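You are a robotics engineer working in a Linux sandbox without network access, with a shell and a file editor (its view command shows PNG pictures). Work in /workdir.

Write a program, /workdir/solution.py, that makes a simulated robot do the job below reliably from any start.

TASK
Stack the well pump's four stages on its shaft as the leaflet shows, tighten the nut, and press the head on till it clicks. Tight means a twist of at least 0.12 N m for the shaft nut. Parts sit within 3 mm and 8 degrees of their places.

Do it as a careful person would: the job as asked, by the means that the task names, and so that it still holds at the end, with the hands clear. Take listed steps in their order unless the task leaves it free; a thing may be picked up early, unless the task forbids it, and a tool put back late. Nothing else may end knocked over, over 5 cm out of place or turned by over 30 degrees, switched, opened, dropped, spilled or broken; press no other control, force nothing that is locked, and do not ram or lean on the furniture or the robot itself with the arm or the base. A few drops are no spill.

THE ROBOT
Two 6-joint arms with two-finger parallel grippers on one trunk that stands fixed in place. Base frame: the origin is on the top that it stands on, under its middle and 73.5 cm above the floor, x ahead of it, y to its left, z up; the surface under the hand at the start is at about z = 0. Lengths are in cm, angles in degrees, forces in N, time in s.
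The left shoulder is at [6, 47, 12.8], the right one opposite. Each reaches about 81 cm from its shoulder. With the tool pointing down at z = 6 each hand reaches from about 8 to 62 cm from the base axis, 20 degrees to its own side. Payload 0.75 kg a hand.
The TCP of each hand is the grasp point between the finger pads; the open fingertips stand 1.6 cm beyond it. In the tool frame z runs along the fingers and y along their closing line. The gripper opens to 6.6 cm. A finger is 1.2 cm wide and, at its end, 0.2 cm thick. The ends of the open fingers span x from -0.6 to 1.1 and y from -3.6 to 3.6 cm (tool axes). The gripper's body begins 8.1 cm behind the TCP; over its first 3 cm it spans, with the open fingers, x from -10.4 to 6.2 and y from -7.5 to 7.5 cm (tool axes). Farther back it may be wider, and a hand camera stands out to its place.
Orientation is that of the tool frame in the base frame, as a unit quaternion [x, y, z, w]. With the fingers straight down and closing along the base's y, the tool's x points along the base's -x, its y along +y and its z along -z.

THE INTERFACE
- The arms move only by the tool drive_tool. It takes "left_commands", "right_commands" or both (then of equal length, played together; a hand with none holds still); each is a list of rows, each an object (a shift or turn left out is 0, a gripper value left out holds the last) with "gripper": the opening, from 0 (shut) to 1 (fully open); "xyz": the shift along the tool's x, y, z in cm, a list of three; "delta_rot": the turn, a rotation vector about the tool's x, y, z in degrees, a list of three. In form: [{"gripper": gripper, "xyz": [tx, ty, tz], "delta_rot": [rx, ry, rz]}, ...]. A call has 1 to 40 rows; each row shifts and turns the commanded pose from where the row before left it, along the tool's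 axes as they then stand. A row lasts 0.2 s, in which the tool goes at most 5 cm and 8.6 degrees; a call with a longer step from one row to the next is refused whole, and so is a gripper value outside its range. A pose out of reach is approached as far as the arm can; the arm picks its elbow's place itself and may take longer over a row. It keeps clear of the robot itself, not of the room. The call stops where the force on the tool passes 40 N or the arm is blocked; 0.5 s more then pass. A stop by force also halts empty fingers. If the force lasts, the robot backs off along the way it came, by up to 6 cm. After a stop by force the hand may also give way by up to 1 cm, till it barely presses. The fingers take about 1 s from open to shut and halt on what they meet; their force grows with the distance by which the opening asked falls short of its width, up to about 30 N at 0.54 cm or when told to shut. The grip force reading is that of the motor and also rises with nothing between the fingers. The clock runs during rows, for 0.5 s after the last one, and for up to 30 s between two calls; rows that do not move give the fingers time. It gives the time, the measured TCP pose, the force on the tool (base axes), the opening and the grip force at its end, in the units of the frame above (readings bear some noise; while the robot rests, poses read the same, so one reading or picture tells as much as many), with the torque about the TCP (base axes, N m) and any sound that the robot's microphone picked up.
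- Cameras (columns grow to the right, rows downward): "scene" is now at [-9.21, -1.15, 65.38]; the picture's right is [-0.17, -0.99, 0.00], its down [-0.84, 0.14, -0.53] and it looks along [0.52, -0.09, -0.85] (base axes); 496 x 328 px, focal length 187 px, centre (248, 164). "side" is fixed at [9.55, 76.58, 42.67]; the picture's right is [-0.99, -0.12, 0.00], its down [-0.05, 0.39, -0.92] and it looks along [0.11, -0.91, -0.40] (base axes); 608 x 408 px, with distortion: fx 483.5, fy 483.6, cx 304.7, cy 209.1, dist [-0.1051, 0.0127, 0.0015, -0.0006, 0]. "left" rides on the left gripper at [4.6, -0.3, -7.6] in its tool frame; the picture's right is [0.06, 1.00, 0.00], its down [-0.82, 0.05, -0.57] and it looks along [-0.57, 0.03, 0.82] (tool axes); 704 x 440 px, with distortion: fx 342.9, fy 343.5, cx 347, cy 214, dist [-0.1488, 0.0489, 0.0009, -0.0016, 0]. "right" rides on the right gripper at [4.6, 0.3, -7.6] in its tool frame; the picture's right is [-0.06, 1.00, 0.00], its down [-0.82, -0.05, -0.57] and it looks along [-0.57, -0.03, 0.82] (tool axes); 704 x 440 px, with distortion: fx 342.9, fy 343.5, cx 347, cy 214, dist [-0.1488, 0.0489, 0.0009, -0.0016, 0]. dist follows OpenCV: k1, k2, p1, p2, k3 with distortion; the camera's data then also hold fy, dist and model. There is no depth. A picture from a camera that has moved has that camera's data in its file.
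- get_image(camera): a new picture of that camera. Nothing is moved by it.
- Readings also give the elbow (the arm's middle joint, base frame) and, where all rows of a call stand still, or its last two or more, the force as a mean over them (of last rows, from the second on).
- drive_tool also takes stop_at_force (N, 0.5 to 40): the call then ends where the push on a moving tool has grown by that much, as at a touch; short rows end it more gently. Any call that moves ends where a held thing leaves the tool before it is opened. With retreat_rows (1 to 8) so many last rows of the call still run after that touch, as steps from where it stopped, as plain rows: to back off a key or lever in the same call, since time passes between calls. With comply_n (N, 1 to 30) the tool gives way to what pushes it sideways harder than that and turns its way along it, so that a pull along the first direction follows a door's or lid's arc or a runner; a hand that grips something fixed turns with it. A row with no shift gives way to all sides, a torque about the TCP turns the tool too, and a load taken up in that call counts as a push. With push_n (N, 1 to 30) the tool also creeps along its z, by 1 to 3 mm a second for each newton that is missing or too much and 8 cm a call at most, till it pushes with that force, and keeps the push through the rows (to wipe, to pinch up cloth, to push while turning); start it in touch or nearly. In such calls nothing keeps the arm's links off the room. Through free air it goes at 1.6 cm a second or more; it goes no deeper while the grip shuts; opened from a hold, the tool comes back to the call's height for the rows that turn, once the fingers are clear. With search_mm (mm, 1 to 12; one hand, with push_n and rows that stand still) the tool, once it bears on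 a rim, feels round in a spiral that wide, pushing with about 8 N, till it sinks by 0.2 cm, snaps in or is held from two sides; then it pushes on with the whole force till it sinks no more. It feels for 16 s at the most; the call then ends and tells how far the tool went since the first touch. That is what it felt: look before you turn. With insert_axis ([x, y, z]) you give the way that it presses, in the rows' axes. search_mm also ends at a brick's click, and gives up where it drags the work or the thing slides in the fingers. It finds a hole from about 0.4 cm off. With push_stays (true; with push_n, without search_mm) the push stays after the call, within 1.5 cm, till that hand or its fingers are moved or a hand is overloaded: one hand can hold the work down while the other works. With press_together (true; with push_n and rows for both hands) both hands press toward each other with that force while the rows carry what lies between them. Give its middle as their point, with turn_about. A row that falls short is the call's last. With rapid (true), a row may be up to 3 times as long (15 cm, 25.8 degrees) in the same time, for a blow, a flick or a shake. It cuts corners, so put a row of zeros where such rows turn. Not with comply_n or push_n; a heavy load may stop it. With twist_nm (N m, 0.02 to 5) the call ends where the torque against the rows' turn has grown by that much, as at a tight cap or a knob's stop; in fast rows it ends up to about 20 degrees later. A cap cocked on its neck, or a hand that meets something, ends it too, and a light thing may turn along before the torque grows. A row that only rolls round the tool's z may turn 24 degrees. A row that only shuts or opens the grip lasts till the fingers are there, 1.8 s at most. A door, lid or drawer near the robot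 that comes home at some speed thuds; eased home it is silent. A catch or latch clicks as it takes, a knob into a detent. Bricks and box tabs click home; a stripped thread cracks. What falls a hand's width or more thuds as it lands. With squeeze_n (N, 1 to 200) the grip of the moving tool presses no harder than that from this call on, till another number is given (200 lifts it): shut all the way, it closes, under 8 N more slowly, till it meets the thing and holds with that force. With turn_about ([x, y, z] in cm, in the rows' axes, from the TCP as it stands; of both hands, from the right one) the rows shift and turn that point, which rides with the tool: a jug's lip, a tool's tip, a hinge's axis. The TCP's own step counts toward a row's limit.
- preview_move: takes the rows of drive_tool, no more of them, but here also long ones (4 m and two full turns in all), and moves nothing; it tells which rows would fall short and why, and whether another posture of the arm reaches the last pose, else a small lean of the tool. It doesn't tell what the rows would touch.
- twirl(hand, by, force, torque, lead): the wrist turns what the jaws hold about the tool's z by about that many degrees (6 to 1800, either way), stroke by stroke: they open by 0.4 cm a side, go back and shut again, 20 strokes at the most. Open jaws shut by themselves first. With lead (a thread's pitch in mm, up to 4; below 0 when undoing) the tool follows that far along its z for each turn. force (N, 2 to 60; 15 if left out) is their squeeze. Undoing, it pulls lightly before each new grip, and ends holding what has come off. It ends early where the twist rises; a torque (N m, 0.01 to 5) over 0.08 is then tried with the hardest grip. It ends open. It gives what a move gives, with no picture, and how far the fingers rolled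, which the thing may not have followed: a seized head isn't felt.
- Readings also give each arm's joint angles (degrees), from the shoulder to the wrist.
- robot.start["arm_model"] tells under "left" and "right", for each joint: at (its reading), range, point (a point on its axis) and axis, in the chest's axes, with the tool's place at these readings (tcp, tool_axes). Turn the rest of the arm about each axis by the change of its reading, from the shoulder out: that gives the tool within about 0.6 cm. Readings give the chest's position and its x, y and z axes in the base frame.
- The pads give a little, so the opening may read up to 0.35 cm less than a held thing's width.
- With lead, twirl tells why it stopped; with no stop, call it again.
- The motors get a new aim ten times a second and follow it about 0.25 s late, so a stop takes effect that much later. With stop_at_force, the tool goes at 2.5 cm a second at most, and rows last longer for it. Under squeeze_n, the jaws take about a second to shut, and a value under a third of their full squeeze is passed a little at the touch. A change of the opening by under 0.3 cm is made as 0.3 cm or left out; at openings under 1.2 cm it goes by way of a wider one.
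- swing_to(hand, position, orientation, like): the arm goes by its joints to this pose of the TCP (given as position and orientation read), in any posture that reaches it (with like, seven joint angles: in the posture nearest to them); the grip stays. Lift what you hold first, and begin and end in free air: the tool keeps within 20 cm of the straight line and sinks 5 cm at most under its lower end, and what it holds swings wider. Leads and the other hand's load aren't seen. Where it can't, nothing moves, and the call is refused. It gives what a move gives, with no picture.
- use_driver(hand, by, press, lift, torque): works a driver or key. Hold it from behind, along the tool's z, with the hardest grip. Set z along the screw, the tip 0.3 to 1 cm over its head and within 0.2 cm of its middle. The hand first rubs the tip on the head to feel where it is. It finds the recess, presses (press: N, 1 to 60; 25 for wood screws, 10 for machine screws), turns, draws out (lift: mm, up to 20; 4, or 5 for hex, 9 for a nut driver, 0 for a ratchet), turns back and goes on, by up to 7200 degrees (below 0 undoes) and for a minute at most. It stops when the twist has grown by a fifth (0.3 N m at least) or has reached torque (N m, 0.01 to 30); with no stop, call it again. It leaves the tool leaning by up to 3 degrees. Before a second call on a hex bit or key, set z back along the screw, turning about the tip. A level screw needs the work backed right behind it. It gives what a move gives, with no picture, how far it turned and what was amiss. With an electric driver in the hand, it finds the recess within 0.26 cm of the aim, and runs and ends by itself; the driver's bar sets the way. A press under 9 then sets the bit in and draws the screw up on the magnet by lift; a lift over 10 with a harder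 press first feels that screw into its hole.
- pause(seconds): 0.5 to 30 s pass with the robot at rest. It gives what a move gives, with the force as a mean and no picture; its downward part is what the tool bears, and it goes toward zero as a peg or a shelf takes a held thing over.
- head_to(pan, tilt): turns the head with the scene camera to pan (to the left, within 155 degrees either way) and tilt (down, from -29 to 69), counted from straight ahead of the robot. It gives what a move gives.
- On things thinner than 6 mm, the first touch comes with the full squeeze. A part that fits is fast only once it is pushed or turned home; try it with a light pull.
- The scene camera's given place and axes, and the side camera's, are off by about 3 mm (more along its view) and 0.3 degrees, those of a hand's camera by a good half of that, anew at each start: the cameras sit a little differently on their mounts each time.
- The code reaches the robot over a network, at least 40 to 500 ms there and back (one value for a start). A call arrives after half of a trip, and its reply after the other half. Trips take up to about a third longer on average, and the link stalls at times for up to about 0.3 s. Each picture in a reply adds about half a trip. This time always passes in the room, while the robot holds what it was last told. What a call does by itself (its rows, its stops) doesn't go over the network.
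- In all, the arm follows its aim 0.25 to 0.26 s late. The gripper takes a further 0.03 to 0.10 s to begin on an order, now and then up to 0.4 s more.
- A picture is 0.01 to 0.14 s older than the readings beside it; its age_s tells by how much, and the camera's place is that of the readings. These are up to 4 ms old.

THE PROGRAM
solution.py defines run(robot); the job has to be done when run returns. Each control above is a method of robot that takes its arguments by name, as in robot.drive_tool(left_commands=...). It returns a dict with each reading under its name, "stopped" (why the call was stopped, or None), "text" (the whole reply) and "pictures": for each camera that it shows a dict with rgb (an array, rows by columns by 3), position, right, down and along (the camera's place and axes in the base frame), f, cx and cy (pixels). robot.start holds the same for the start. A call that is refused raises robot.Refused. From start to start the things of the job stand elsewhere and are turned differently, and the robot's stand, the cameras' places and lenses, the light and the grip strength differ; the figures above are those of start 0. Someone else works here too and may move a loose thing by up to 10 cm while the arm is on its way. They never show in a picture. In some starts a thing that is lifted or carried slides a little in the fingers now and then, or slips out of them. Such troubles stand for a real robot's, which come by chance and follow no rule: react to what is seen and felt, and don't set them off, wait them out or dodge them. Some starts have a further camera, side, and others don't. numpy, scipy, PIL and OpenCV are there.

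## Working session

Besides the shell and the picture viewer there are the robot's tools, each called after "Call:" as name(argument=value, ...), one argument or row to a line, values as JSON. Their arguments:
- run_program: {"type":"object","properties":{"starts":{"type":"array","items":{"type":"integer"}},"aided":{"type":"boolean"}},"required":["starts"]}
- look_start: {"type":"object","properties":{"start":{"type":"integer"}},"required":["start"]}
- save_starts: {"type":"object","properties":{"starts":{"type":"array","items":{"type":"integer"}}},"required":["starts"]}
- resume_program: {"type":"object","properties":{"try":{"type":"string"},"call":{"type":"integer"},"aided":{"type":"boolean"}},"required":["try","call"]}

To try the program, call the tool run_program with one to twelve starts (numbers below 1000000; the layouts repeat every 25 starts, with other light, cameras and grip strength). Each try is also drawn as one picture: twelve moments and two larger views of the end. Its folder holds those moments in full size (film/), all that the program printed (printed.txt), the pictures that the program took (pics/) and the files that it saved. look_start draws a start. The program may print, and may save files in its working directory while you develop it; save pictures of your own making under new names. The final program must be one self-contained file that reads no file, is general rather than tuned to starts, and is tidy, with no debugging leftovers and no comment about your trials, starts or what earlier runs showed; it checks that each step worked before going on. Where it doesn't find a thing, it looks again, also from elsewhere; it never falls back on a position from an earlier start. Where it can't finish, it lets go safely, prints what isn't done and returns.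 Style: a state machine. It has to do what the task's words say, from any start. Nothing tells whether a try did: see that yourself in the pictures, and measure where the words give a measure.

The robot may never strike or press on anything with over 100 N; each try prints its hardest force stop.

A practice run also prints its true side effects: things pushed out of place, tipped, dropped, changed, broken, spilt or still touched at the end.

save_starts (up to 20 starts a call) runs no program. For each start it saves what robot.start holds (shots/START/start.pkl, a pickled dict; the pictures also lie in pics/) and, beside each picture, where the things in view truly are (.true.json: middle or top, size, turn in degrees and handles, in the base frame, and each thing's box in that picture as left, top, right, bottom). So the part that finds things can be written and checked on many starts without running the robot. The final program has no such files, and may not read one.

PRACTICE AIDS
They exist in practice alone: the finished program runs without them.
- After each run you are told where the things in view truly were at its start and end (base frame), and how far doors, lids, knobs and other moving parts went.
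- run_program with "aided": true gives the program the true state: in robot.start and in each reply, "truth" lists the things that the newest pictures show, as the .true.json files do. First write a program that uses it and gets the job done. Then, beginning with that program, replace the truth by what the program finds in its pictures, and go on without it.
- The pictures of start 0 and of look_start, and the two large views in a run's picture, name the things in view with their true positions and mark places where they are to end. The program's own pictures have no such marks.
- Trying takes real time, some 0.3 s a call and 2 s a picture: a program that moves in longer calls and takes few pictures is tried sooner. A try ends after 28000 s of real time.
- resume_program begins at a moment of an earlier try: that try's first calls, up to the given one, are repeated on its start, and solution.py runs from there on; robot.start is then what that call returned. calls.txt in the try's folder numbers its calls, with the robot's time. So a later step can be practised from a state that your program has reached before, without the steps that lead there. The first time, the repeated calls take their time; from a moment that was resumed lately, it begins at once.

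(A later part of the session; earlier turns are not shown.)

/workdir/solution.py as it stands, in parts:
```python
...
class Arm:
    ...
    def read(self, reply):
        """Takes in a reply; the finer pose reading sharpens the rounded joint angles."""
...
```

```bash
cd /workdir && cat build.sh && diff -r src src_037 && echo same && ./build.sh && wc -l solution.py && python3 -c "import ast;ast.parse(open('solution.py').read())" && grep -n -i -E "open\(|imwrite|pickle|json|truth|debug|TODO|start [0-9]|trial|layout|np\.save|np\.load" solution.py
```

```text
#!/bin/bash
cd /workdir; cat src/*.py "$@" > solution.py; python3 -c "import ast;ast.parse(open('solution.py').read())"; wc -l solution.py
same
1983 solution.py
1983 solution.py
1424:TRIALS = [(np.zeros(3), 0.0)] + [(rot_z(k * 144 * DEG) @ vec(0.14, 0, 0), twist * DEG)
1752:        for shift, twist in TRIALS:
```

```bash
cd /workdir && sed -n 1,420p solution.py
```

```text
"""Builds the four-stage well pump: stacks the parts, tightens the nut, presses the head on.

Lengths are in cm and angles in radians unless a name says otherwise.  The world frame is the
base frame as tied to the pump: each arm is calibrated against the pump with its own camera.
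"""
from contextlib import suppress
from dataclasses import dataclass, field, replace
from functools import lru_cache

import cv2
import numpy as np
from scipy.spatial.transform import Rotation

DEG = np.pi / 180
UP = np.array([0.0, 0.0, 1.0])


class Trouble(Exception):
    """A step did not work."""


class Stopped(Trouble):
    """The robot ended a move early."""


# ---------------------------------------------------------------- geometry

def vec(*values):
    return np.array(values, float)


def unit(v):
    return v / np.maximum(np.linalg.norm(v, axis=-1, keepdims=True), 1e-12)


def dist(a, b):
    return float(np.linalg.norm(np.subtract(a, b)))


def wrap(angle, period=2 * np.pi):
    return (angle + period / 2) % period - period / 2


def rot_x(a):
    return np.array([[1, 0, 0], [0, np.cos(a), -np.sin(a)], [0, np.sin(a), np.cos(a)]])


def rot_y(a):
    return np.array([[np.cos(a), 0, np.sin(a)], [0, 1, 0], [-np.sin(a), 0, np.cos(a)]])


def rot_z(a):
    return np.array([[np.cos(a), -np.sin(a), 0], [np.sin(a), np.cos(a), 0], [0, 0, 1]])


def rot(v):
    return cv2.Rodrigues(np.asarray(v, float))[0]


def rot_vector(R):
    return Rotation.from_matrix(R).as_rotvec()


def turn_onto(a, b):
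    """The least rotation that takes direction a to direction b."""
    axis = np.cross(a, b)
    return rot(unit(axis) * np.arctan2(np.linalg.norm(axis), a @ b))


def heading_of(v):
    return float(np.arctan2(v[1], v[0]))


def hand_axes(heading, tilt):
    """Tool axes with the fingers pointing down and leaning by `tilt` toward `heading`."""
    return rot_z(heading) @ rot_y(np.pi - tilt)


@dataclass
class Pose:
    p: np.ndarray
    R: np.ndarray = field(default_factory=lambda: np.eye(3))

    def __mul__(self, other):
        return Pose(self.p + self.R @ other.p, self.R @ other.R)

    def __call__(self, points):
        return np.asarray(points, float) @ self.R.T + self.p

    @property
    def inverse(self):
        return Pose(-self.R.T @ self.p, self.R.T)

    @property
    def axis(self):
        return self.R[:, 2]

    def shifted(self, by):
        return Pose(self.p + by, self.R)

    def nudged(self, x):
        """Shifted by x[:3] and turned by x[3:6], both in the axes of the outer frame."""
        return Pose(self.p + x[:3], rot(x[3:6]) @ self.R)

    def offset_from(self, other):
        return np.r_[self.p - other.p, rot_vector(self.R @ other.R.T)]


def turn_between(a, b):
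    return np.arccos(np.clip((np.sum(a.R * b.R) - 1) / 2, -1, 1))


def jacobian(function, x, step=1e-5):
    y = function(x)
    return y, np.stack([(function(x + step * e) - y) / step for e in np.eye(len(x))], -1)


def level_shifts(reach, step):
    """Horizontal shifts on a grid within a circle."""
    steps = step * np.arange(-int(reach / step), int(reach / step) + 1)
    shifts = np.stack(np.meshgrid(steps, steps, [0]), -1).reshape(-1, 3)
    return shifts[np.linalg.norm(shifts, axis=1) <= reach]


# Outlines are arrays [n, 2, 3]: a point on an edge and a second one just along that edge.

def arc(radius, z, count=36, middle=0.0, span=2 * np.pi, centre=(0, 0)):
    a = middle + span * ((np.arange(count) + 0.5) / count - 0.5)
    a = np.stack([a, a + 0.01], 1)
    return np.stack([centre[0] + radius * np.cos(a), centre[1] + radius * np.sin(a), z + 0 * a], -1)


def line(a, b, count=12):
    t = (np.arange(count) + 0.5) / count
    return np.asarray(a, float) + np.stack([t, t + 1e-3], 1)[..., None] * np.subtract(b, a)


def hexagon(flats, z, count=6):
    """A hexagon with a corner on the x axis; the ends of its sides are left out."""
    c = [rot_z(k * 60 * DEG) @ vec(flats / np.sqrt(3), 0, z) for k in range(7)]
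    return np.concatenate([line(0.9 * a + 0.1 * b, 0.1 * a + 0.9 * b, count) for a, b in zip(c, c[1:])])


def flanks(radius, low, high, eye, count=8):
    """The two straight sides of a cylinder round the z axis, as seen from `eye`."""
    spread = np.arccos(min(radius / max(np.hypot(*eye[:2]), 1e-6), 1))
    feet = [rot_z(heading_of(eye) + s * spread) @ vec(radius, 0, 0) for s in (-1, 1)]
    return np.concatenate([line(f + low * UP, f + high * UP, count) for f in feet])


def cylinder(radius, low, high, centre=(0, 0)):
    """Points round the two ends of an upright cylinder."""
    return np.concatenate([arc(radius, z, 16, centre=centre)[:, 0] for z in (low, high)])


def unhidden(edges, eye, cylinders):
    """An outline without what some cylinders (radius, low, high) round the z axis hide from `eye`."""
    for shape in cylinders:
        edges = edges[~behind_cylinder(edges[:, 0], eye, *shape)]
    return edges


def behind_cylinder(points, eye, radius, low, high):
    """Which points a cylinder round the z axis hides from `eye`."""
    ray = eye - points
    a = np.maximum((ray[:, :2] ** 2).sum(1), 1e-9)
    b = (ray[:, :2] * points[:, :2]).sum(1) / a
    root = b * b - ((points[:, :2] ** 2).sum(1) - radius ** 2) / a
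    half = np.sqrt(np.maximum(root, 0))
    caps = (vec(low, high)[:, None] - points[:, 2]) / np.where(np.abs(ray[:, 2]) < 1e-6, 1e-6, ray[:, 2])
    enter = np.maximum(np.maximum(-b - half, caps.min(0)), 0.01)
    return (root > 0) & (enter < np.minimum(np.minimum(-b + half, caps.max(0)), 1))


# ---------------------------------------------------------------- pictures

UNSEEN = 0.2                # what a point of an outline counts for, from 0 to 1, where something hides it


@dataclass
class Fit:
    x: np.ndarray
    information: np.ndarray
    support: float          # share of the visible outline that lies on an edge
    seen: int               # number of outline points in view


class View:
    """A picture with its lens and its camera's pose; measures outlines against its edges."""

    def __init__(self, picture, pose=None, tint=1.0):
        self.rgb = np.asarray(picture["rgb"])
        self.focal = vec(picture["f"], picture.get("fy", picture["f"]))
        self.centre = vec(picture["cx"], picture["cy"])
        self.lens = np.asarray(picture.get("dist", np.zeros(5)), float)
        axes = np.array([picture["right"], picture["down"], picture["along"]], float).T
        self.pose = pose or Pose(np.array(picture["position"], float), axes)
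        self.open = np.zeros(self.rgb.shape[:2], np.float32)
        self.open[3:-3, 3:-3] = 1
        self.light = self.rgb * np.float32(0.65 / tint / np.percentile(self.rgb.max(2), 90))
        self.slopes = {}
        self.screen = None          # if set, it tells which world points something hides from an eye

    def pixels(self, points):
        """Pixels of points given in the camera's frame."""
        depth = np.maximum(points[..., 2], 1e-3)
        x, y = np.clip(points[..., 0] / depth, -2, 2), np.clip(points[..., 1] / depth, -2, 2)
        k, rr = self.lens, x * x + y * y
        gain = 1 + rr * (k[0] + rr * (k[1] + rr * k[4]))
        return np.stack([x * gain + 2 * k[2] * x * y + k[3] * (rr + 2 * x * x),
                         y * gain + k[2] * (rr + 2 * y * y) + 2 * k[3] * x * y], -1) * self.focal + self.centre

    def project(self, points):
        return self.pixels(self.pose.inverse(points))

    def ground(self, pixels, z):
        """The world points at height z that these pixels show."""
        matrix = np.array([[self.focal[0], 0, self.centre[0]], [0, self.focal[1], self.centre[1]], [0, 0, 1]])
        flat = cv2.undistortPoints(np.reshape(pixels, (-1, 1, 2)).astype(float), matrix, self.lens)[:, 0]
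        rays = np.c_[flat, np.ones(len(flat))] @ self.pose.R.T
        return self.pose.p + rays * ((z - self.pose.p[2]) / np.minimum(rays[:, 2:], -1e-3))

    @staticmethod
    def sample(image, pixels):
        shape = pixels.shape[:-1]
        where = pixels.reshape(shape[0], -1, 2).astype(np.float32)
        return cv2.remap(image, where, None, cv2.INTER_LINEAR).reshape(shape + image.shape[2:])

    def shows(self, pixels):
        return self.sample(self.open, pixels) > 0.99

    def hides(self, points):
        """Which points, given in the camera's frame, lie behind the screen."""
        return self.screen(self.pose(points), self.pose.p) if self.screen else np.zeros(points.shape[:-1], bool)

    def mask(self, points):
        """Leaves out what lies within the hull of some world points."""
        local = self.pose.inverse(points)
        if np.any(local[:, 2] > 1):
            cv2.fillConvexPoly(self.open, cv2.convexHull(self.pixels(local[local[:, 2] > 1]).round().astype(np.int32)), 0)

    def slope(self, pixels, blur):
        """Colour gradients along x and y, and the gain that evens out dark and bright places."""
        if blur not in self.slopes:
            soft = cv2.GaussianBlur(self.light, (0, 0), blur)
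            self.slopes[blur] = [cv2.Scharr(soft, -1, 1, 0), cv2.Scharr(soft, -1, 0, 1),
                                 np.float32(np.hypot(blur, 1) / 80) / np.sqrt(soft.mean(2) + 0.01)]
        return [self.sample(g, pixels) for g in self.slopes[blur]]

    @staticmethod
    def normals(pixels):
        return unit(pixels[..., 1, :] - pixels[..., 0, :])[..., ::-1] * vec(1, -1)

    def match(self, outlines, blur=1.5, scale=0.02):
        """How well each of many outlines [m, n, 2, 3] (camera frame) lies along edges, 0 to 1."""
        scores = []
        for first in range(0, len(outlines), 2000):
            points = outlines[first:first + 2000].astype(np.float32)
            pixels = self.pixels(points)
            n, at = self.normals(pixels).astype(np.float32), pixels[..., 0, :]
            gx, gy, gain = self.slope(at, blur)
            across = gain * np.linalg.norm(gx * n[..., :1] + gy * n[..., 1:], axis=-1)
            along = gain * np.linalg.norm(gx * n[..., 1:] - gy * n[..., :1], axis=-1)
            visible, hidden = self.shows(at), self.hides(points[..., 0, :])
            value = np.where(hidden, UNSEEN, np.maximum(across - along, 0) / (across + scale)) * visible
            scores.append(value.sum(1) / np.maximum(visible.sum(1), 0.6 * visible.shape[1]))
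        return np.concatenate(scores)

    def nearest_edges(self, at, n, reach):
        """Distance along n to the best edge within reach, and that edge's strength."""
        t = np.arange(-reach - 1, reach + 1.01, 0.5)
        gx, gy, gain = self.slope(at[:, None] + t[:, None] * n[:, None], 0.7)
        s = np.linalg.norm(gx * n[:, None, :1] + gy * n[:, None, 1:], axis=-1)
        peaks = np.zeros_like(s)
        peaks[:, 2:-2] = (gain * s)[:, 2:-2] * (s[:, 2:-2] >= s[:, 1:-3]) * (s[:, 2:-2] > s[:, 3:-1])
        best = np.clip(np.argmax(peaks * np.exp(-(t / reach) ** 2), 1), 2, len(t) - 3)
        rows = np.arange(len(at))
        a, b, c = s[rows, best - 2], s[rows, best], s[rows, best + 2]
        return t[best] + np.clip(0.5 * (a - c) / np.minimum(a - 2 * b + c, -1e-6), -0.5, 0.5), peaks[rows, best]

    def fit(self, outline, x, spread, reaches=(4, 3, 2, 2, 1.5), faint=0.01):
        """Moves outline(x) (camera frame) onto the edges; x is expected within `spread` of zero."""
        x, prior = np.array(x, float), np.diag(np.asarray(spread, float) ** -2)
        for reach in reaches:
            points = outline(x)
            pixels = self.pixels(points)
            at, n = pixels[:, 0], self.normals(pixels)
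            visible, hidden = self.shows(at), self.hides(points[:, 0])
            gap, strength = self.nearest_edges(at, n, reach)
            _, J = jacobian(lambda z: (self.pixels(outline(z)[:, 0]) * n).sum(1), x)
            trust = (visible & ~hidden) * (strength > faint) * strength / (strength + faint) / 0.5 ** 2
            step = np.zeros(len(x))
            for width in (reach / 2, reach / 4, reach / 4):
                weight = trust / (1 + ((gap - J @ step) / width) ** 2) ** 1.5
                information = J.T @ (J * weight[:, None])
                step = np.linalg.solve(information + prior, J.T @ (weight * gap) - prior @ x)
            x += step
        hits = (trust > 0) & (np.abs(gap - J @ step) < 0.7)
        support = (hits.sum() + UNSEEN * np.sum(visible & hidden)) / max(visible.sum(), 1)
        return Fit(x, information, support, int(visible.sum()))


# ---------------------------------------------------------------- arms

UPPER_ARM, FOREARM, HAND = 30.585, 30.0, 19.97
UPPER_ARM_LEAN = 11.227 * DEG
STRETCH = 59.7                  # farthest that the wrist is taken from the shoulder
JAW = 6.6                       # widest opening
PAD = vec(0.31, 0, 1.6)         # the point between the fingertips, in the tool frame
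TOOL_IN_WRIST = np.array([[0.0, 0, 1], [0, 1, 0], [-1, 0, 0]])
STIFFNESS = vec(43, 265, 227, 10.4, 37, 10.4)       # of the joints, N m per radian
LIMITS = DEG * np.array([[-170, -95, 12, -160, 10, -165], [170, 66, 162, 160, 121, 165]])
# A finger in the tool frame, y counted from its inner face: the two corners of its end,
# a point up its far edge and two points on its outer contour.
FINGER = np.array([[0.757, 0, 1.6], [-0.138, 0, 1.6], [-1.789, 0.458, -2.899],
                   [0.853, 0.276, 1.495], [1.561, 1.753, -2.0]])
CAMERA_IN_TOOL = {"left": Pose(vec(4.65, -0.30, -7.62), rot(DEG * vec(-28.1, -26.42, 83.6))),
                  "right": Pose(vec(4.61, 0.31, -7.58), rot(DEG * vec(-26.9, -28.5, 90.2)))}
# Expected size of an arm's errors: joint zeros, shift of the arm, shift and turn of its camera.
ERROR_SPREAD = np.r_[DEG * vec(2, 0.5, 0.5, 3, 3, 3), [1.2] * 3, [0.16] * 3, [0.16 * DEG] * 3]


def finger_points(opening, side):
    return (FINGER + vec(0, opening / 2, 0)) * vec(1, side, 1)


class Arm:
    """Kinematics, calibration and motion of one arm.

    Joint vectors are the motors' angles, signed alike for both arms; poses are true poses.
    """

    def __init__(self, robot, side):
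        self.robot, self.side = robot, side
        model = robot.start["arm_model"][side]
        self.sign = np.sign(model["axis"][0][2])
        self.shoulder = np.add(model["point"][1], robot.start["chest position"]).round(1)
        self.errors = np.zeros(len(ERROR_SPREAD))
        self.sightings = []
        self.finger_fit = None
        self.tint = np.ones(3)              # how its camera shows grey
        self.heard = ""                     # sounds since they were last cleared
        self.read(robot.start)
        self.aim = self.joints.copy()       # where the motors are told to be
        self.target = self.joints.copy()    # where the last move was meant to end
        self.bias = np.zeros(6)             # learnt correction of the aim's lead

    # -- kinematics

    def chain(self, q):
        """Elbow, wrist and tool pose of an arm without errors."""
        base = rot_z(q[0])
        elbow = self.shoulder + base @ rot_y(q[1] + UPPER_ARM_LEAN) @ (UPPER_ARM * UP)
        fore = base @ rot_y(q[1] + q[2] - np.pi / 2)
        wrist = elbow + FOREARM * fore[:, 0]
        R = fore @ rot_x(q[3]) @ rot_y(q[4]) @ rot_x(q[5]) @ TOOL_IN_WRIST
        return elbow, wrist, Pose(wrist + HAND * R[:, 2], R)

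    def tool_at(self, q, errors=None):
        errors = self.errors if errors is None else errors
        return self.chain(q + errors[:6])[2].shifted(errors[6:9])

    def forearm_at(self, q):
        """The frame of the forearm's outer end: at the wrist, with x along the forearm."""
        q = q + self.errors[:6]
        return Pose(self.chain(q)[1] + self.errors[6:9], rot_z(q[0]) @ rot_y(q[1] + q[2] - np.pi / 2) @ rot_x(q[3]))

    def camera_mount(self, errors=None):
        return CAMERA_IN_TOOL[self.side].nudged((self.errors if errors is None else errors)[9:])

    def camera_at(self, q, errors=None):
        return self.tool_at(q, errors) * self.camera_mount(errors)

    def solve(self, pose, spare=0.0):
        """Joints that bring the tool to a pose, or None."""
        wrist = pose.p - self.errors[6:9] - HAND * pose.axis - self.shoulder
        reach = np.linalg.norm(wrist)
        if not 14 < reach < STRETCH - spare or np.hypot(*wrist[:2]) < 10:
            return None
        lean = np.arctan2(np.hypot(*wrist[:2]), wrist[2])
        inner = np.arccos((reach ** 2 + UPPER_ARM ** 2 - FOREARM ** 2) / (2 * reach * UPPER_ARM))
        bend = np.arccos((reach ** 2 - UPPER_ARM ** 2 - FOREARM ** 2) / (2 * UPPER_ARM * FOREARM))
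        q = [heading_of(wrist), lean - inner - UPPER_ARM_LEAN, bend + UPPER_ARM_LEAN]
        M = (rot_z(q[0]) @ rot_y(q[1] + q[2] - np.pi / 2)).T @ pose.R @ TOOL_IN_WRIST.T
        q += [np.arctan2(M[1, 0], -M[2, 0]), np.arccos(np.clip(M[0, 0], -1, 1)), np.arctan2(M[0, 1], M[0, 2])]
        q = np.array(q) - self.errors[:6]
        return q if np.all((LIMITS[0] < q) & (q < LIMITS[1])) else None

    def raised(self, q, height):
        """The same posture with the tool up at a height: lifted straight, or else from the shoulder."""
        tool = self.tool_at(q)
        rise = max(height - tool.p[2], 0)
        lifted = self.solve(tool.shifted(rise * UP))
        return lifted if lifted is not None else q - vec(0, rise / dist(tool.p[:2], self.shoulder[:2]), 0, 0, 0, 0)

    def bearing(self, point):
        return heading_of(np.subtract(point[:2], self.shoulder[:2]))

    @property
    def tool(self):
        return self.tool_at(self.joints)

    # -- readings

    def read(self, reply):
        """Takes in a reply; the finer pose reading sharpens the rounded joint angles."""
        self.reply = reply
        q = DEG * np.array(reply[self.side + "_joint angles"])[[0, 1, 3, 4, 5, 6]]
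        q[[0, 3, 5]] *= self.sign
        told = Pose(np.array(reply[self.side + "_position"], float),
                    Rotation.from_quat(reply[self.side + "_orientation"]).as_matrix())
        scale = np.r_[[0.008] * 3, [0.0007] * 3]
        miss, J = jacobian(lambda z: self.chain(z)[2].offset_from(told) / scale, q)
        self.joints = q - np.linalg.solve(J.T @ J + np.eye(6) / 0.0006 ** 2, J.T @ miss)
        self.opening = reply[self.side + "_gripper_width"]
        self.twist = -np.dot(reply[self.side + "_moment"], told.axis)      # against a right-hand roll, N m
        self.heard += str(reply.get("heard") or "")
        return reply

    @property
```

```bash
cd /workdir && sed -n 420,800p solution.py
```

```text
    @property
    def clicked(self):
        return "snap" in self.heard or "click" in self.heard

    def look(self):
        """A picture from the hand's camera with the fingers masked out."""
        reply = self.robot.get_image(camera=self.side)
        if self.side + "_position" in reply:
            self.read(reply)
        view = View(reply["pictures"][self.side], self.camera_at(self.joints), self.tint)
        view.joints, view.opening = self.joints.copy(), self.opening
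        if self.finger_fit:
            self.mask_fingers(view)
        return view

    def mask_fingers(self, view):
        height, width = view.open.shape
        for side in (-1, 1):
            near, far, up, tip, back = finger_points(view.opening, side)
            contour = np.r_[np.linspace(back, tip, 6), [near], np.linspace(far, far + 1.4 * (up - far), 8)]
            pixels = view.pixels(self.camera_mount().inverse(contour))
            rim = width * (0.5 + side)
            shape = np.r_[[[rim, pixels[0, 1]]], pixels, [[pixels[-1, 0], height], [rim, height]]].round()
            cv2.fillPoly(view.open, [shape.astype(np.int32)], 0)
            cv2.polylines(view.open, [shape.astype(np.int32)], True, 0, 7)
        if view.opening < 4.5:
            view.open[int(0.8 * height):] = 0

    # -- calibration

    def find_fingers(self, view):
        """Measures where the camera sits on the hand from the edges of the fingers."""
        edges = []
        for side in (-1, 1):
            near, far, up, tip, back = finger_points(view.opening, side)
            for a, b, count in ((near, far, 12), (far, up, 20), (tip, back, 16)):
                edges.append(line(a + 0.15 * unit(b - a), b - 0.1 * unit(b - a), count))
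        edges, mount = np.concatenate(edges), CAMERA_IN_TOOL[self.side]
        steps = np.linspace(-0.5, 0.5, 11)
        shifts = np.stack(np.meshgrid(steps, steps, steps), -1).reshape(-1, 3)
        best = shifts[np.argmax(view.match(mount.inverse(edges - shifts[:, None, None]), 2.5, 0.1))]
        fit = view.fit(lambda x: mount.nudged(x).inverse(edges), np.r_[best, 0, 0, 0], ERROR_SPREAD[9:],
                       (6, 4, 3, 2, 2), faint=0.03)
        if fit.support > 0.7:
            self.finger_fit = fit
            self.errors[9:] = fit.x
            view.pose = self.camera_at(view.joints)
            self.mask_fingers(view)

    def learn(self, view, camera, information):
        """Adds a measured camera pose and fits the arm's errors to all measured so far."""
        own_error = np.diag(np.r_[[0.025] * 3, [0.04 * DEG] * 3] ** 2)
        weight = np.linalg.inv(np.linalg.inv(information + 1e-4 * np.eye(6)) + own_error)
        self.sightings = self.sightings[:10] + self.sightings[10:][-9:] + [(view.joints, camera, weight)]
        for _ in range(3):
            H, b = np.diag(ERROR_SPREAD ** -2), -self.errors / ERROR_SPREAD ** 2
            H[9:, 9:] += self.finger_fit.information
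            b[9:] += self.finger_fit.information @ (self.finger_fit.x - self.errors[9:])
            terms = [(*jacobian(lambda e: self.camera_at(q, e).offset_from(seen), self.errors), w)
                     for q, seen, w in self.sightings]
            step = np.zeros(len(b))
            for limit in (1e9, 100, 30):
                trust = [1 / (1 + (m + J @ step) @ w @ (m + J @ step) / limit) for m, J, w in terms]
                step = np.linalg.solve(H + sum(t * J.T @ w @ J for t, (m, J, w) in zip(trust, terms)),
                                       b - sum(t * J.T @ w @ m for t, (m, J, w) in zip(trust, terms)))
            self.errors = self.errors + step
            if np.abs(step / ERROR_SPREAD).max() < 0.2:
                break

    # -- motion

    def lead(self, q, way):
        """By how much the aim has to lead the joints: against gravity and, going `way`, friction."""
        reach = dist(self.chain(q)[2].p[:2], self.shoulder[:2])
        sag = vec(0, -0.0195 * reach, -0.45, 0, 0, 0)
        friction = vec(0.12, 0.011 * reach, 0.25, 0.1, 0.08, 0.08)
        return DEG * (sag + way * friction) + self.bias

    def drive(self, aims, jaws=None, **options):
        """Plays joint aims, one a row.  `jaws` is one opening in cm, or one for each row."""
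        jaws = jaws if np.ndim(jaws) else [jaws] * len(aims)
        for first in range(0, len(aims), 40):
            rows, last = [], self.chain(self.aim)[2]
            for aim, opening in zip(aims[first:first + 40], jaws[first:first + 40]):
                pose = self.chain(aim)[2]
                step = last.inverse * pose
                rows.append({"xyz": step.p.round(5).tolist(),
                             "delta_rot": (rot_vector(step.R) / DEG).round(5).tolist()})
                if opening is not None:
                    rows[-1]["gripper"] = float(np.clip(opening / JAW, 0, 1))
                last = pose
            self.read(self.robot.drive_tool(**{self.side + "_commands": rows}, **options))
            self.aim = aim.copy()
            why = self.reply["stopped"] or ("out of reach" in self.reply["text"] and "it fell short")
            if why:
                self.rest()
                raise Stopped(f"the {self.side} arm was stopped: {why}")
        return self.reply

    def rest(self):
        """Sets the aim to where the arm is, so that both sides agree on it again."""
        aim = self.joints + self.lead(self.joints, 0)
        pose = self.chain(aim)[2]
        try:
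            self.read(self.robot.swing_to(hand=self.side, position=pose.p.tolist(),
                                          orientation=Rotation.from_matrix(pose.R).as_quat().tolist()))
            self.aim = aim
        except self.robot.Refused:
            self.aim = self.joints.copy()

    def rows_along(self, aims, pace):
        """Row-sized steps through joint aims, easing in and out; pace 1 is the fastest."""
        fine = np.concatenate([np.linspace(a, b, 9)[1:] for a, b in zip([self.aim] + aims, aims)])
        fine = np.r_[[self.aim], fine]
        poses = [self.chain(q)[2] for q in fine]
        moves = np.array([b.offset_from(a) for a, b in zip(poses, poses[1:])])
        cost = np.max([np.linalg.norm(moves[:, :3], axis=1) / 4.2, np.linalg.norm(moves[:, 3:], axis=1) / (7.6 * DEG),
                       np.abs(np.diff(fine, axis=0)).max(1) / (11 * DEG)], 0) / pace
        along = np.r_[0, np.cumsum(cost + 1e-9)]
        speeds = np.ones(int(along[-1]) + 1)
        if along[-1] > 1:
            speeds = np.r_[0.4, speeds, 0.5, 0.15]
        marks = np.cumsum(speeds) / speeds.sum() * along[-1]
        return list(np.stack([np.interp(marks, along, column) for column in fine.T], 1))

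    def follow(self, path, pace=1.0, jaws=None, still=1, **options):
        """Moves through joint waypoints."""
        aims, way, last = [], np.zeros(6), self.joints
        for q in path:
            moving = np.abs(q - last) > 0.04 * DEG
            way, last = np.where(moving, np.sign(q - last), way), np.where(moving, q, last)
            aims.append(q + self.lead(q, way))
        self.target = path[-1]
        rows = self.rows_along(aims, pace)
        return self.drive(rows + [rows[-1]] * still, jaws, **options)

    def straight(self, start, goal, spacing=0.7):
        """Joint waypoints along a straight move."""
        move = goal.offset_from(start)
        count = int(np.linalg.norm(move[:3]) / spacing + np.linalg.norm(move[3:]) / (6 * DEG)) + 1
        return self.through([start.nudged(move * (k + 1) / count) for k in range(count)])

    def through(self, poses):
        path = [self.solve(pose, spare=-0.6) for pose in poses]
        if any(q is None for q in path):
            raise Trouble(f"a pose is out of the {self.side} arm's reach")
        return path

    def glide(self, *poses, pace=0.3, **options):
        """Moves in straight lines through poses."""
        path = [q for a, b in zip((self.tool,) + poses, poses) for q in self.straight(a, b)]
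        return self.follow(path, pace, **options)

    def trim(self):
        """Learns from the last move, made in free air, what lead the joints need."""
        miss = self.target - self.joints
        if np.abs(miss).max() > 4 * DEG:
            self.bias[:] = 0
            self.rest()
            raise Trouble(f"the {self.side} arm did not get where it was sent")
        self.bias = np.clip(self.bias + 0.5 * miss, -2 * DEG, 2 * DEG)

    def settle(self, goal, point, across, height=0.15, tries=8):
        """Corrects the arm till a point of the tool is within `across` and `height` of its goal."""
        def miss(q):
            tool = self.tool_at(q)
            return np.r_[(tool(point) - goal(point)) / vec(across, across, height),
                         rot_vector(tool.R @ goal.R.T) / (1.2 * DEG)]
        for _ in range(tries):
            error, J = jacobian(miss, self.joints)
            if max(np.hypot(*error[:2]), abs(error[2]), np.linalg.norm(error[3:])) < 1:
                return True
            step = -np.linalg.solve(J.T @ J + np.diag((DEG * vec(1, 1, 1, 4, 4, 4)) ** -2), J.T @ error)
            self.follow([self.joints + step], 0.5)
            self.trim()
        return False

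    def push(self, q, point, force):
        """From the posture q, leans on what a point of the tool touches with a force (N, world axes)."""
        _, J = jacobian(lambda z: self.tool_at(z)(point), q)
        give = J.T @ force / 100 / STIFFNESS
        rows = self.rows_along([q + self.lead(q, np.sign(give)) + give], 0.15)
        return self.drive(rows + [rows[-1]] * 3)

    def roll(self, angle, pace, jaws, twist=None):
        """Sets the jaws, then rolls the hand about its own axis; False if a twist (N m) ends that early."""
        rolls = np.linspace(0, angle, int(abs(angle) / (pace * 23 * DEG)) + 2)
        try:
            self.drive([self.aim + vec(0, 0, 0, 0, 0, a) for a in rolls], jaws, **({"twist_nm": twist} if twist else {}))
        except Stopped as stop:
            if "torque" not in str(stop):
                raise
            return False
        return True

    def set_jaws(self, opening, still=0, **options):
        return self.drive([self.aim] * (1 + still), opening, **options)


# ---------------------------------------------------------------- the pump

TRAY, TRAY_TOP = vec(16.35, 43.85), 1.2         # half sizes
PLATE, PLATE_FOOT, PLATE_TOP = vec(5.5, 7.0), 1.37, 2.3
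BOLT, BOLT_TOP = vec(4.3, 5.8), 2.74
BARREL, BASE_SHOULDER = 3.0, 5.2                # radius of the stack and where it begins
HEX_TOP, SHAFT_TOP = 16.4, 18.2
CORNERS = np.array([[1, 1], [-1, 1], [-1, -1], [1, -1]])
LEAFLET_HALF_WIDTH, LEAFLET_LENGTH, LEAFLET_LEAN = 21.3, 30.2, 30 * DEG
# Blocks in the tray's frame: x, y, half length, half width, rounding, height.
TRAY_FLOORS = ([(0, 0, *TRAY, 0, TRAY_TOP), (-3, 31.5, 1.3, 0.4, 0, 2.0)]
               + [(x, y, 0, 0, 1.2, 1.8) for x in (-10, -0.8) for y in (14, 23.2)])
TRAY_UPRIGHTS = [(0, y, 4.5, 0, 0.5, 4.8) for y in (-43.1, 43.1)] + [(8.8, y, 0, 0, 0.5, 1.9) for y in (12, 17, 22, 27)]


def beside(points, blocks):
    """Level distance of each point from each block; negative within it."""
    beyond = np.abs(points[:, None, :2] - blocks[:, :2]) - blocks[:, 2:4]
    return np.hypot(*np.maximum(beyond, 0).T).T + np.minimum(beyond.max(2), 0) - blocks[:, 4]


def plate_outline(eye, count):
    """Contour of the pump's plate: of each side the lower edge if the eye faces it, else the upper."""
    sides = []
    for a, b in zip(CORNERS, np.roll(CORNERS, -1, 0)):
        out = (a + b) / 2
        z = PLATE_FOOT if out @ eye[:2] > np.abs(out) @ PLATE else PLATE_TOP
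        a, b = np.r_[a * PLATE, z], np.r_[b * PLATE, z]
        sides.append(line(0.96 * a + 0.04 * b, 0.04 * a + 0.96 * b, count))
    return np.concatenate(sides)


class Pump:
    """The pump as far as it is built: the landmark that ties both arms to one frame.

    It is light and stands loose, at first in the middle of its tray, with the leaflet behind.
    """

    def __init__(self, pose, leaflet):
        self.pose = self.tray = pose
        self.leaflet = leaflet              # the middle of the leaflet's foot
        self.built = 0                      # number of parts that are in place

    def at(self, z):
        return self.pose.p + z * UP

    @property
    def shoulder(self):
        """Height of the barrel's rim."""
        return max([BASE_SHOULDER] + [seat + kind.wall for kind, seat in STACK[:self.built] if kind.radius == BARREL])

    def on_tray(self, point):
        """How far a point lies within the edges of the tray; negative if off it."""
        return np.min(TRAY - np.abs(self.tray.inverse(point)[..., :2]), -1)

    def behind_tray(self, points, eye):
        """Which points the tray hides from `eye`."""
        below = TRAY_TOP - points[..., 2:]
        return (below[..., 0] > 0.3) & (self.on_tray(points + (eye - points) * below / (eye[2] - points[..., 2:])) > 0)

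    def before_leaflet(self, points):
        """How far points lie in front of the leaflet or beside it."""
        x, y, z = self.leaflet.inverse(points).T
        return np.maximum(z * np.sin(LEAFLET_LEAN) - x * np.cos(LEAFLET_LEAN), np.abs(y) - LEAFLET_HALF_WIDTH) - 0.3

    @property
    def floors(self):
        """The blocks that parts may rest on."""
        return np.array(TRAY_FLOORS + [(*self.tray.inverse(self.pose.p)[:2], *PLATE, 0, PLATE_TOP)])

    @property
    def uprights(self):
        """The other blocks: pegs, handles, bolts, barrel and shaft."""
        own = [(np.r_[BOLT * corner, 0], 0.5, BOLT_TOP) for corner in CORNERS]
        own += [(np.zeros(3), BARREL, self.shoulder + 0.4), (np.zeros(3), 0.58, SHAFT_TOP)]
        return np.array(TRAY_UPRIGHTS + [self.post(self.pose(p), radius, height) for p, radius, height in own])

    def post(self, point, radius, height):
        return *self.tray.inverse(point)[:2], 0, 0, radius, height

    def floor_at(self, point, reach):
        """Height of the highest floor within reach of a point."""
        floors = self.floors
        return floors[beside(self.tray.inverse([point]), floors)[0] < reach, 5].max(initial=0.0)

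    def plate_edges(self, eye):
        edges = np.concatenate([plate_outline(eye, 20)]
                               + [arc(0.36, BOLT_TOP, 8, heading_of(-eye), 4.4, BOLT * c) for c in CORNERS])
        return unhidden(edges, eye, [(BARREL + 0.3, 0, self.shoulder + 1.8), (0.9, 0, SHAFT_TOP + 0.3)])

    def rim_edges(self, eye):
        return unhidden(arc(BARREL, self.shoulder, 32, heading_of(-eye), 3.8), eye, [(0.9, 0, SHAFT_TOP + 0.3)])

    @staticmethod
    def tip_edges(eye):
        return np.r_[arc(0.32, SHAFT_TOP, 14, heading_of(-eye), 2.4),
                     flanks(0.385, SHAFT_TOP - 1.2, SHAFT_TOP - 0.15, eye, 12)]

    def round_edges(self, eye):
        """The edges that stay as they are when the pump turns: barrel, uppermost parts and shaft."""
        parts = STACK[:self.built][-3:]
        top = max([self.shoulder + 0.5] + [seat + kind.height for kind, seat in parts])
        solids = [(kind.radius - 0.05, seat, seat + kind.wall - 0.1) for kind, seat in parts]
        rings = [arc(radius, seat + z, int(10 + 8 * radius))
                 for kind, seat in parts for radius, z in kind.rings if 0.6 < radius < BARREL - 0.1]
        edges = np.concatenate([self.rim_edges(eye), flanks(BARREL, PLATE_TOP + 1, self.shoulder, eye, 16)] + rings)
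        edges = unhidden(edges, eye, solids + [(0.6, 0, HEX_TOP), (0.45, 0, SHAFT_TOP)])
        if top < HEX_TOP - 1:
            across = 0.577 * np.cos(wrap(heading_of(eye) + np.pi / 2, 60 * DEG))
            edges = np.r_[edges, flanks(across, top + 0.3, HEX_TOP - 0.3, eye, 16)]
        return np.r_[edges, self.tip_edges(eye)] if top < SHAFT_TOP else edges

    def plate_tint(self, view):
        """The colour in which a picture shows the grey plate, scaled to a mean of one."""
        pixels = view.project(self.pose(arc(4.6, PLATE_TOP, 80)[:, 0]))
        colour = np.median(view.sample(view.rgb, pixels)[view.shows(pixels)], 0) + 1
        return colour / colour.mean()

    def find_tip(self, view, held):
        """Where the shaft's axis meets the table, by what a held part leaves in sight of the tip."""
        edges = self.pose(self.tip_edges(self.pose.inverse(view.pose.p)))
        edges = edges[~held.hides(edges[:, 0], view)]
        if len(edges) < 12:
            return self.pose.p
        fit = view.fit(lambda x: view.pose.inverse(edges + x), np.zeros(3), (0.08, 0.08, 0.04), (4, 3, 2, 2))
        return self.pose.p + fit.x * vec(1, 1, 0) if fit.support > 0.6 else self.pose.p

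    def follow(self, view, reach, cover=None):
        """Finds the pump again within `reach` of where it stood; `cover` is a cylinder that may hide some of it."""
        def outline(pose, *sets):
            eye = pose.inverse(view.pose.p)
            edges = unhidden(np.concatenate([edges(eye) for edges in sets]), eye, [cover] if cover else [])
            return edges[view.shows(view.project(pose(edges[:, 0])))] if len(edges) else edges

        def best(poses, edges, blur, bias):
            scores = view.match(np.array([(view.pose.inverse * pose)(edges) for pose in poses]), blur, 0.04)
            return poses[np.argmax(scores - bias)]
        pose = self.pose
        for radius, step, blur in ([(reach, 0.3, 3)] if reach > 2 else []) + [(min(reach, 1.5), 0.1, 2)]:
            shifts, edges = level_shifts(radius, step), outline(pose, self.round_edges, self.plate_edges)
            if len(edges) < 20:
                return False
            bias = 0.05 * np.sqrt(np.linalg.norm(shifts, axis=1))
            pose = best([pose.shifted(shift) for shift in shifts], edges, blur, bias)
        edges, turns = outline(pose, self.plate_edges), DEG * np.arange(-24, 25)
        if len(edges) > 15 and reach > 1:
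            pose = best([pose * Pose(np.zeros(3), rot_z(a)) for a in turns], edges, 2, 0.1 * np.sqrt(np.abs(turns)))
        edges = outline(pose, self.round_edges, self.plate_edges)
        if len(edges) < 20:
            return False

        def placed(x):
            return pose.nudged(vec(*x[:3], 0, 0, x[3]))
        fit = view.fit(lambda x: (view.pose.inverse * placed(x))(edges), np.zeros(4), (0.06, 0.06, 0.03, 0.5 * DEG))
        if fit.support < 0.35 + 10 / max(fit.seen, 1):
            return False
        self.pose = placed(fit.x * vec(1, 1, 0, 1))
        return True

    def sight(self, arm, view, doubt):
        """Measures the camera's pose against the pump, looking `doubt` radians round the expected one."""
        camera, x = view.pose, np.zeros(6)
        eye = self.pose.inverse(camera.p)
        edges = self.pose(np.r_[self.plate_edges(eye), self.rim_edges(eye)])
        if view.shows(view.project(edges[:, 0])).sum() < 50:
            return False
        if doubt > 0.5 * DEG:
            steps, rolls = np.arange(-doubt, doubt, 0.5 * DEG), np.linspace(-doubt, doubt, 5) * 0.7
            turns = np.stack(np.meshgrid(steps, steps, rolls), -1).reshape(-1, 3)
            local = camera.inverse(edges[::2])
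            scores = view.match(np.einsum("pkj,nji->npki", local, Rotation.from_rotvec(turns).as_matrix()), 2.5, 0.04)
            x[3:] = camera.R @ turns[np.argmax(scores)]
        spread = np.r_[[doubt * 12] * 3, [doubt] * 3]
        fit = view.fit(lambda z: camera.nudged(z).inverse(edges), x, spread,
                       (7, 5, 4, 3, 2, 2, 1.5) if doubt > 0.5 * DEG else (3, 2, 2, 1.5))
        if fit.support < 0.6 or fit.seen < 50:
            return False
        view.pose = camera.nudged(fit.x)
        anchored = np.linalg.solve(fit.information + 1e-4 * np.eye(6), fit.x / spread ** 2)
        arm.learn(view, camera.nudged(fit.x + anchored), fit.information)
        return True
```

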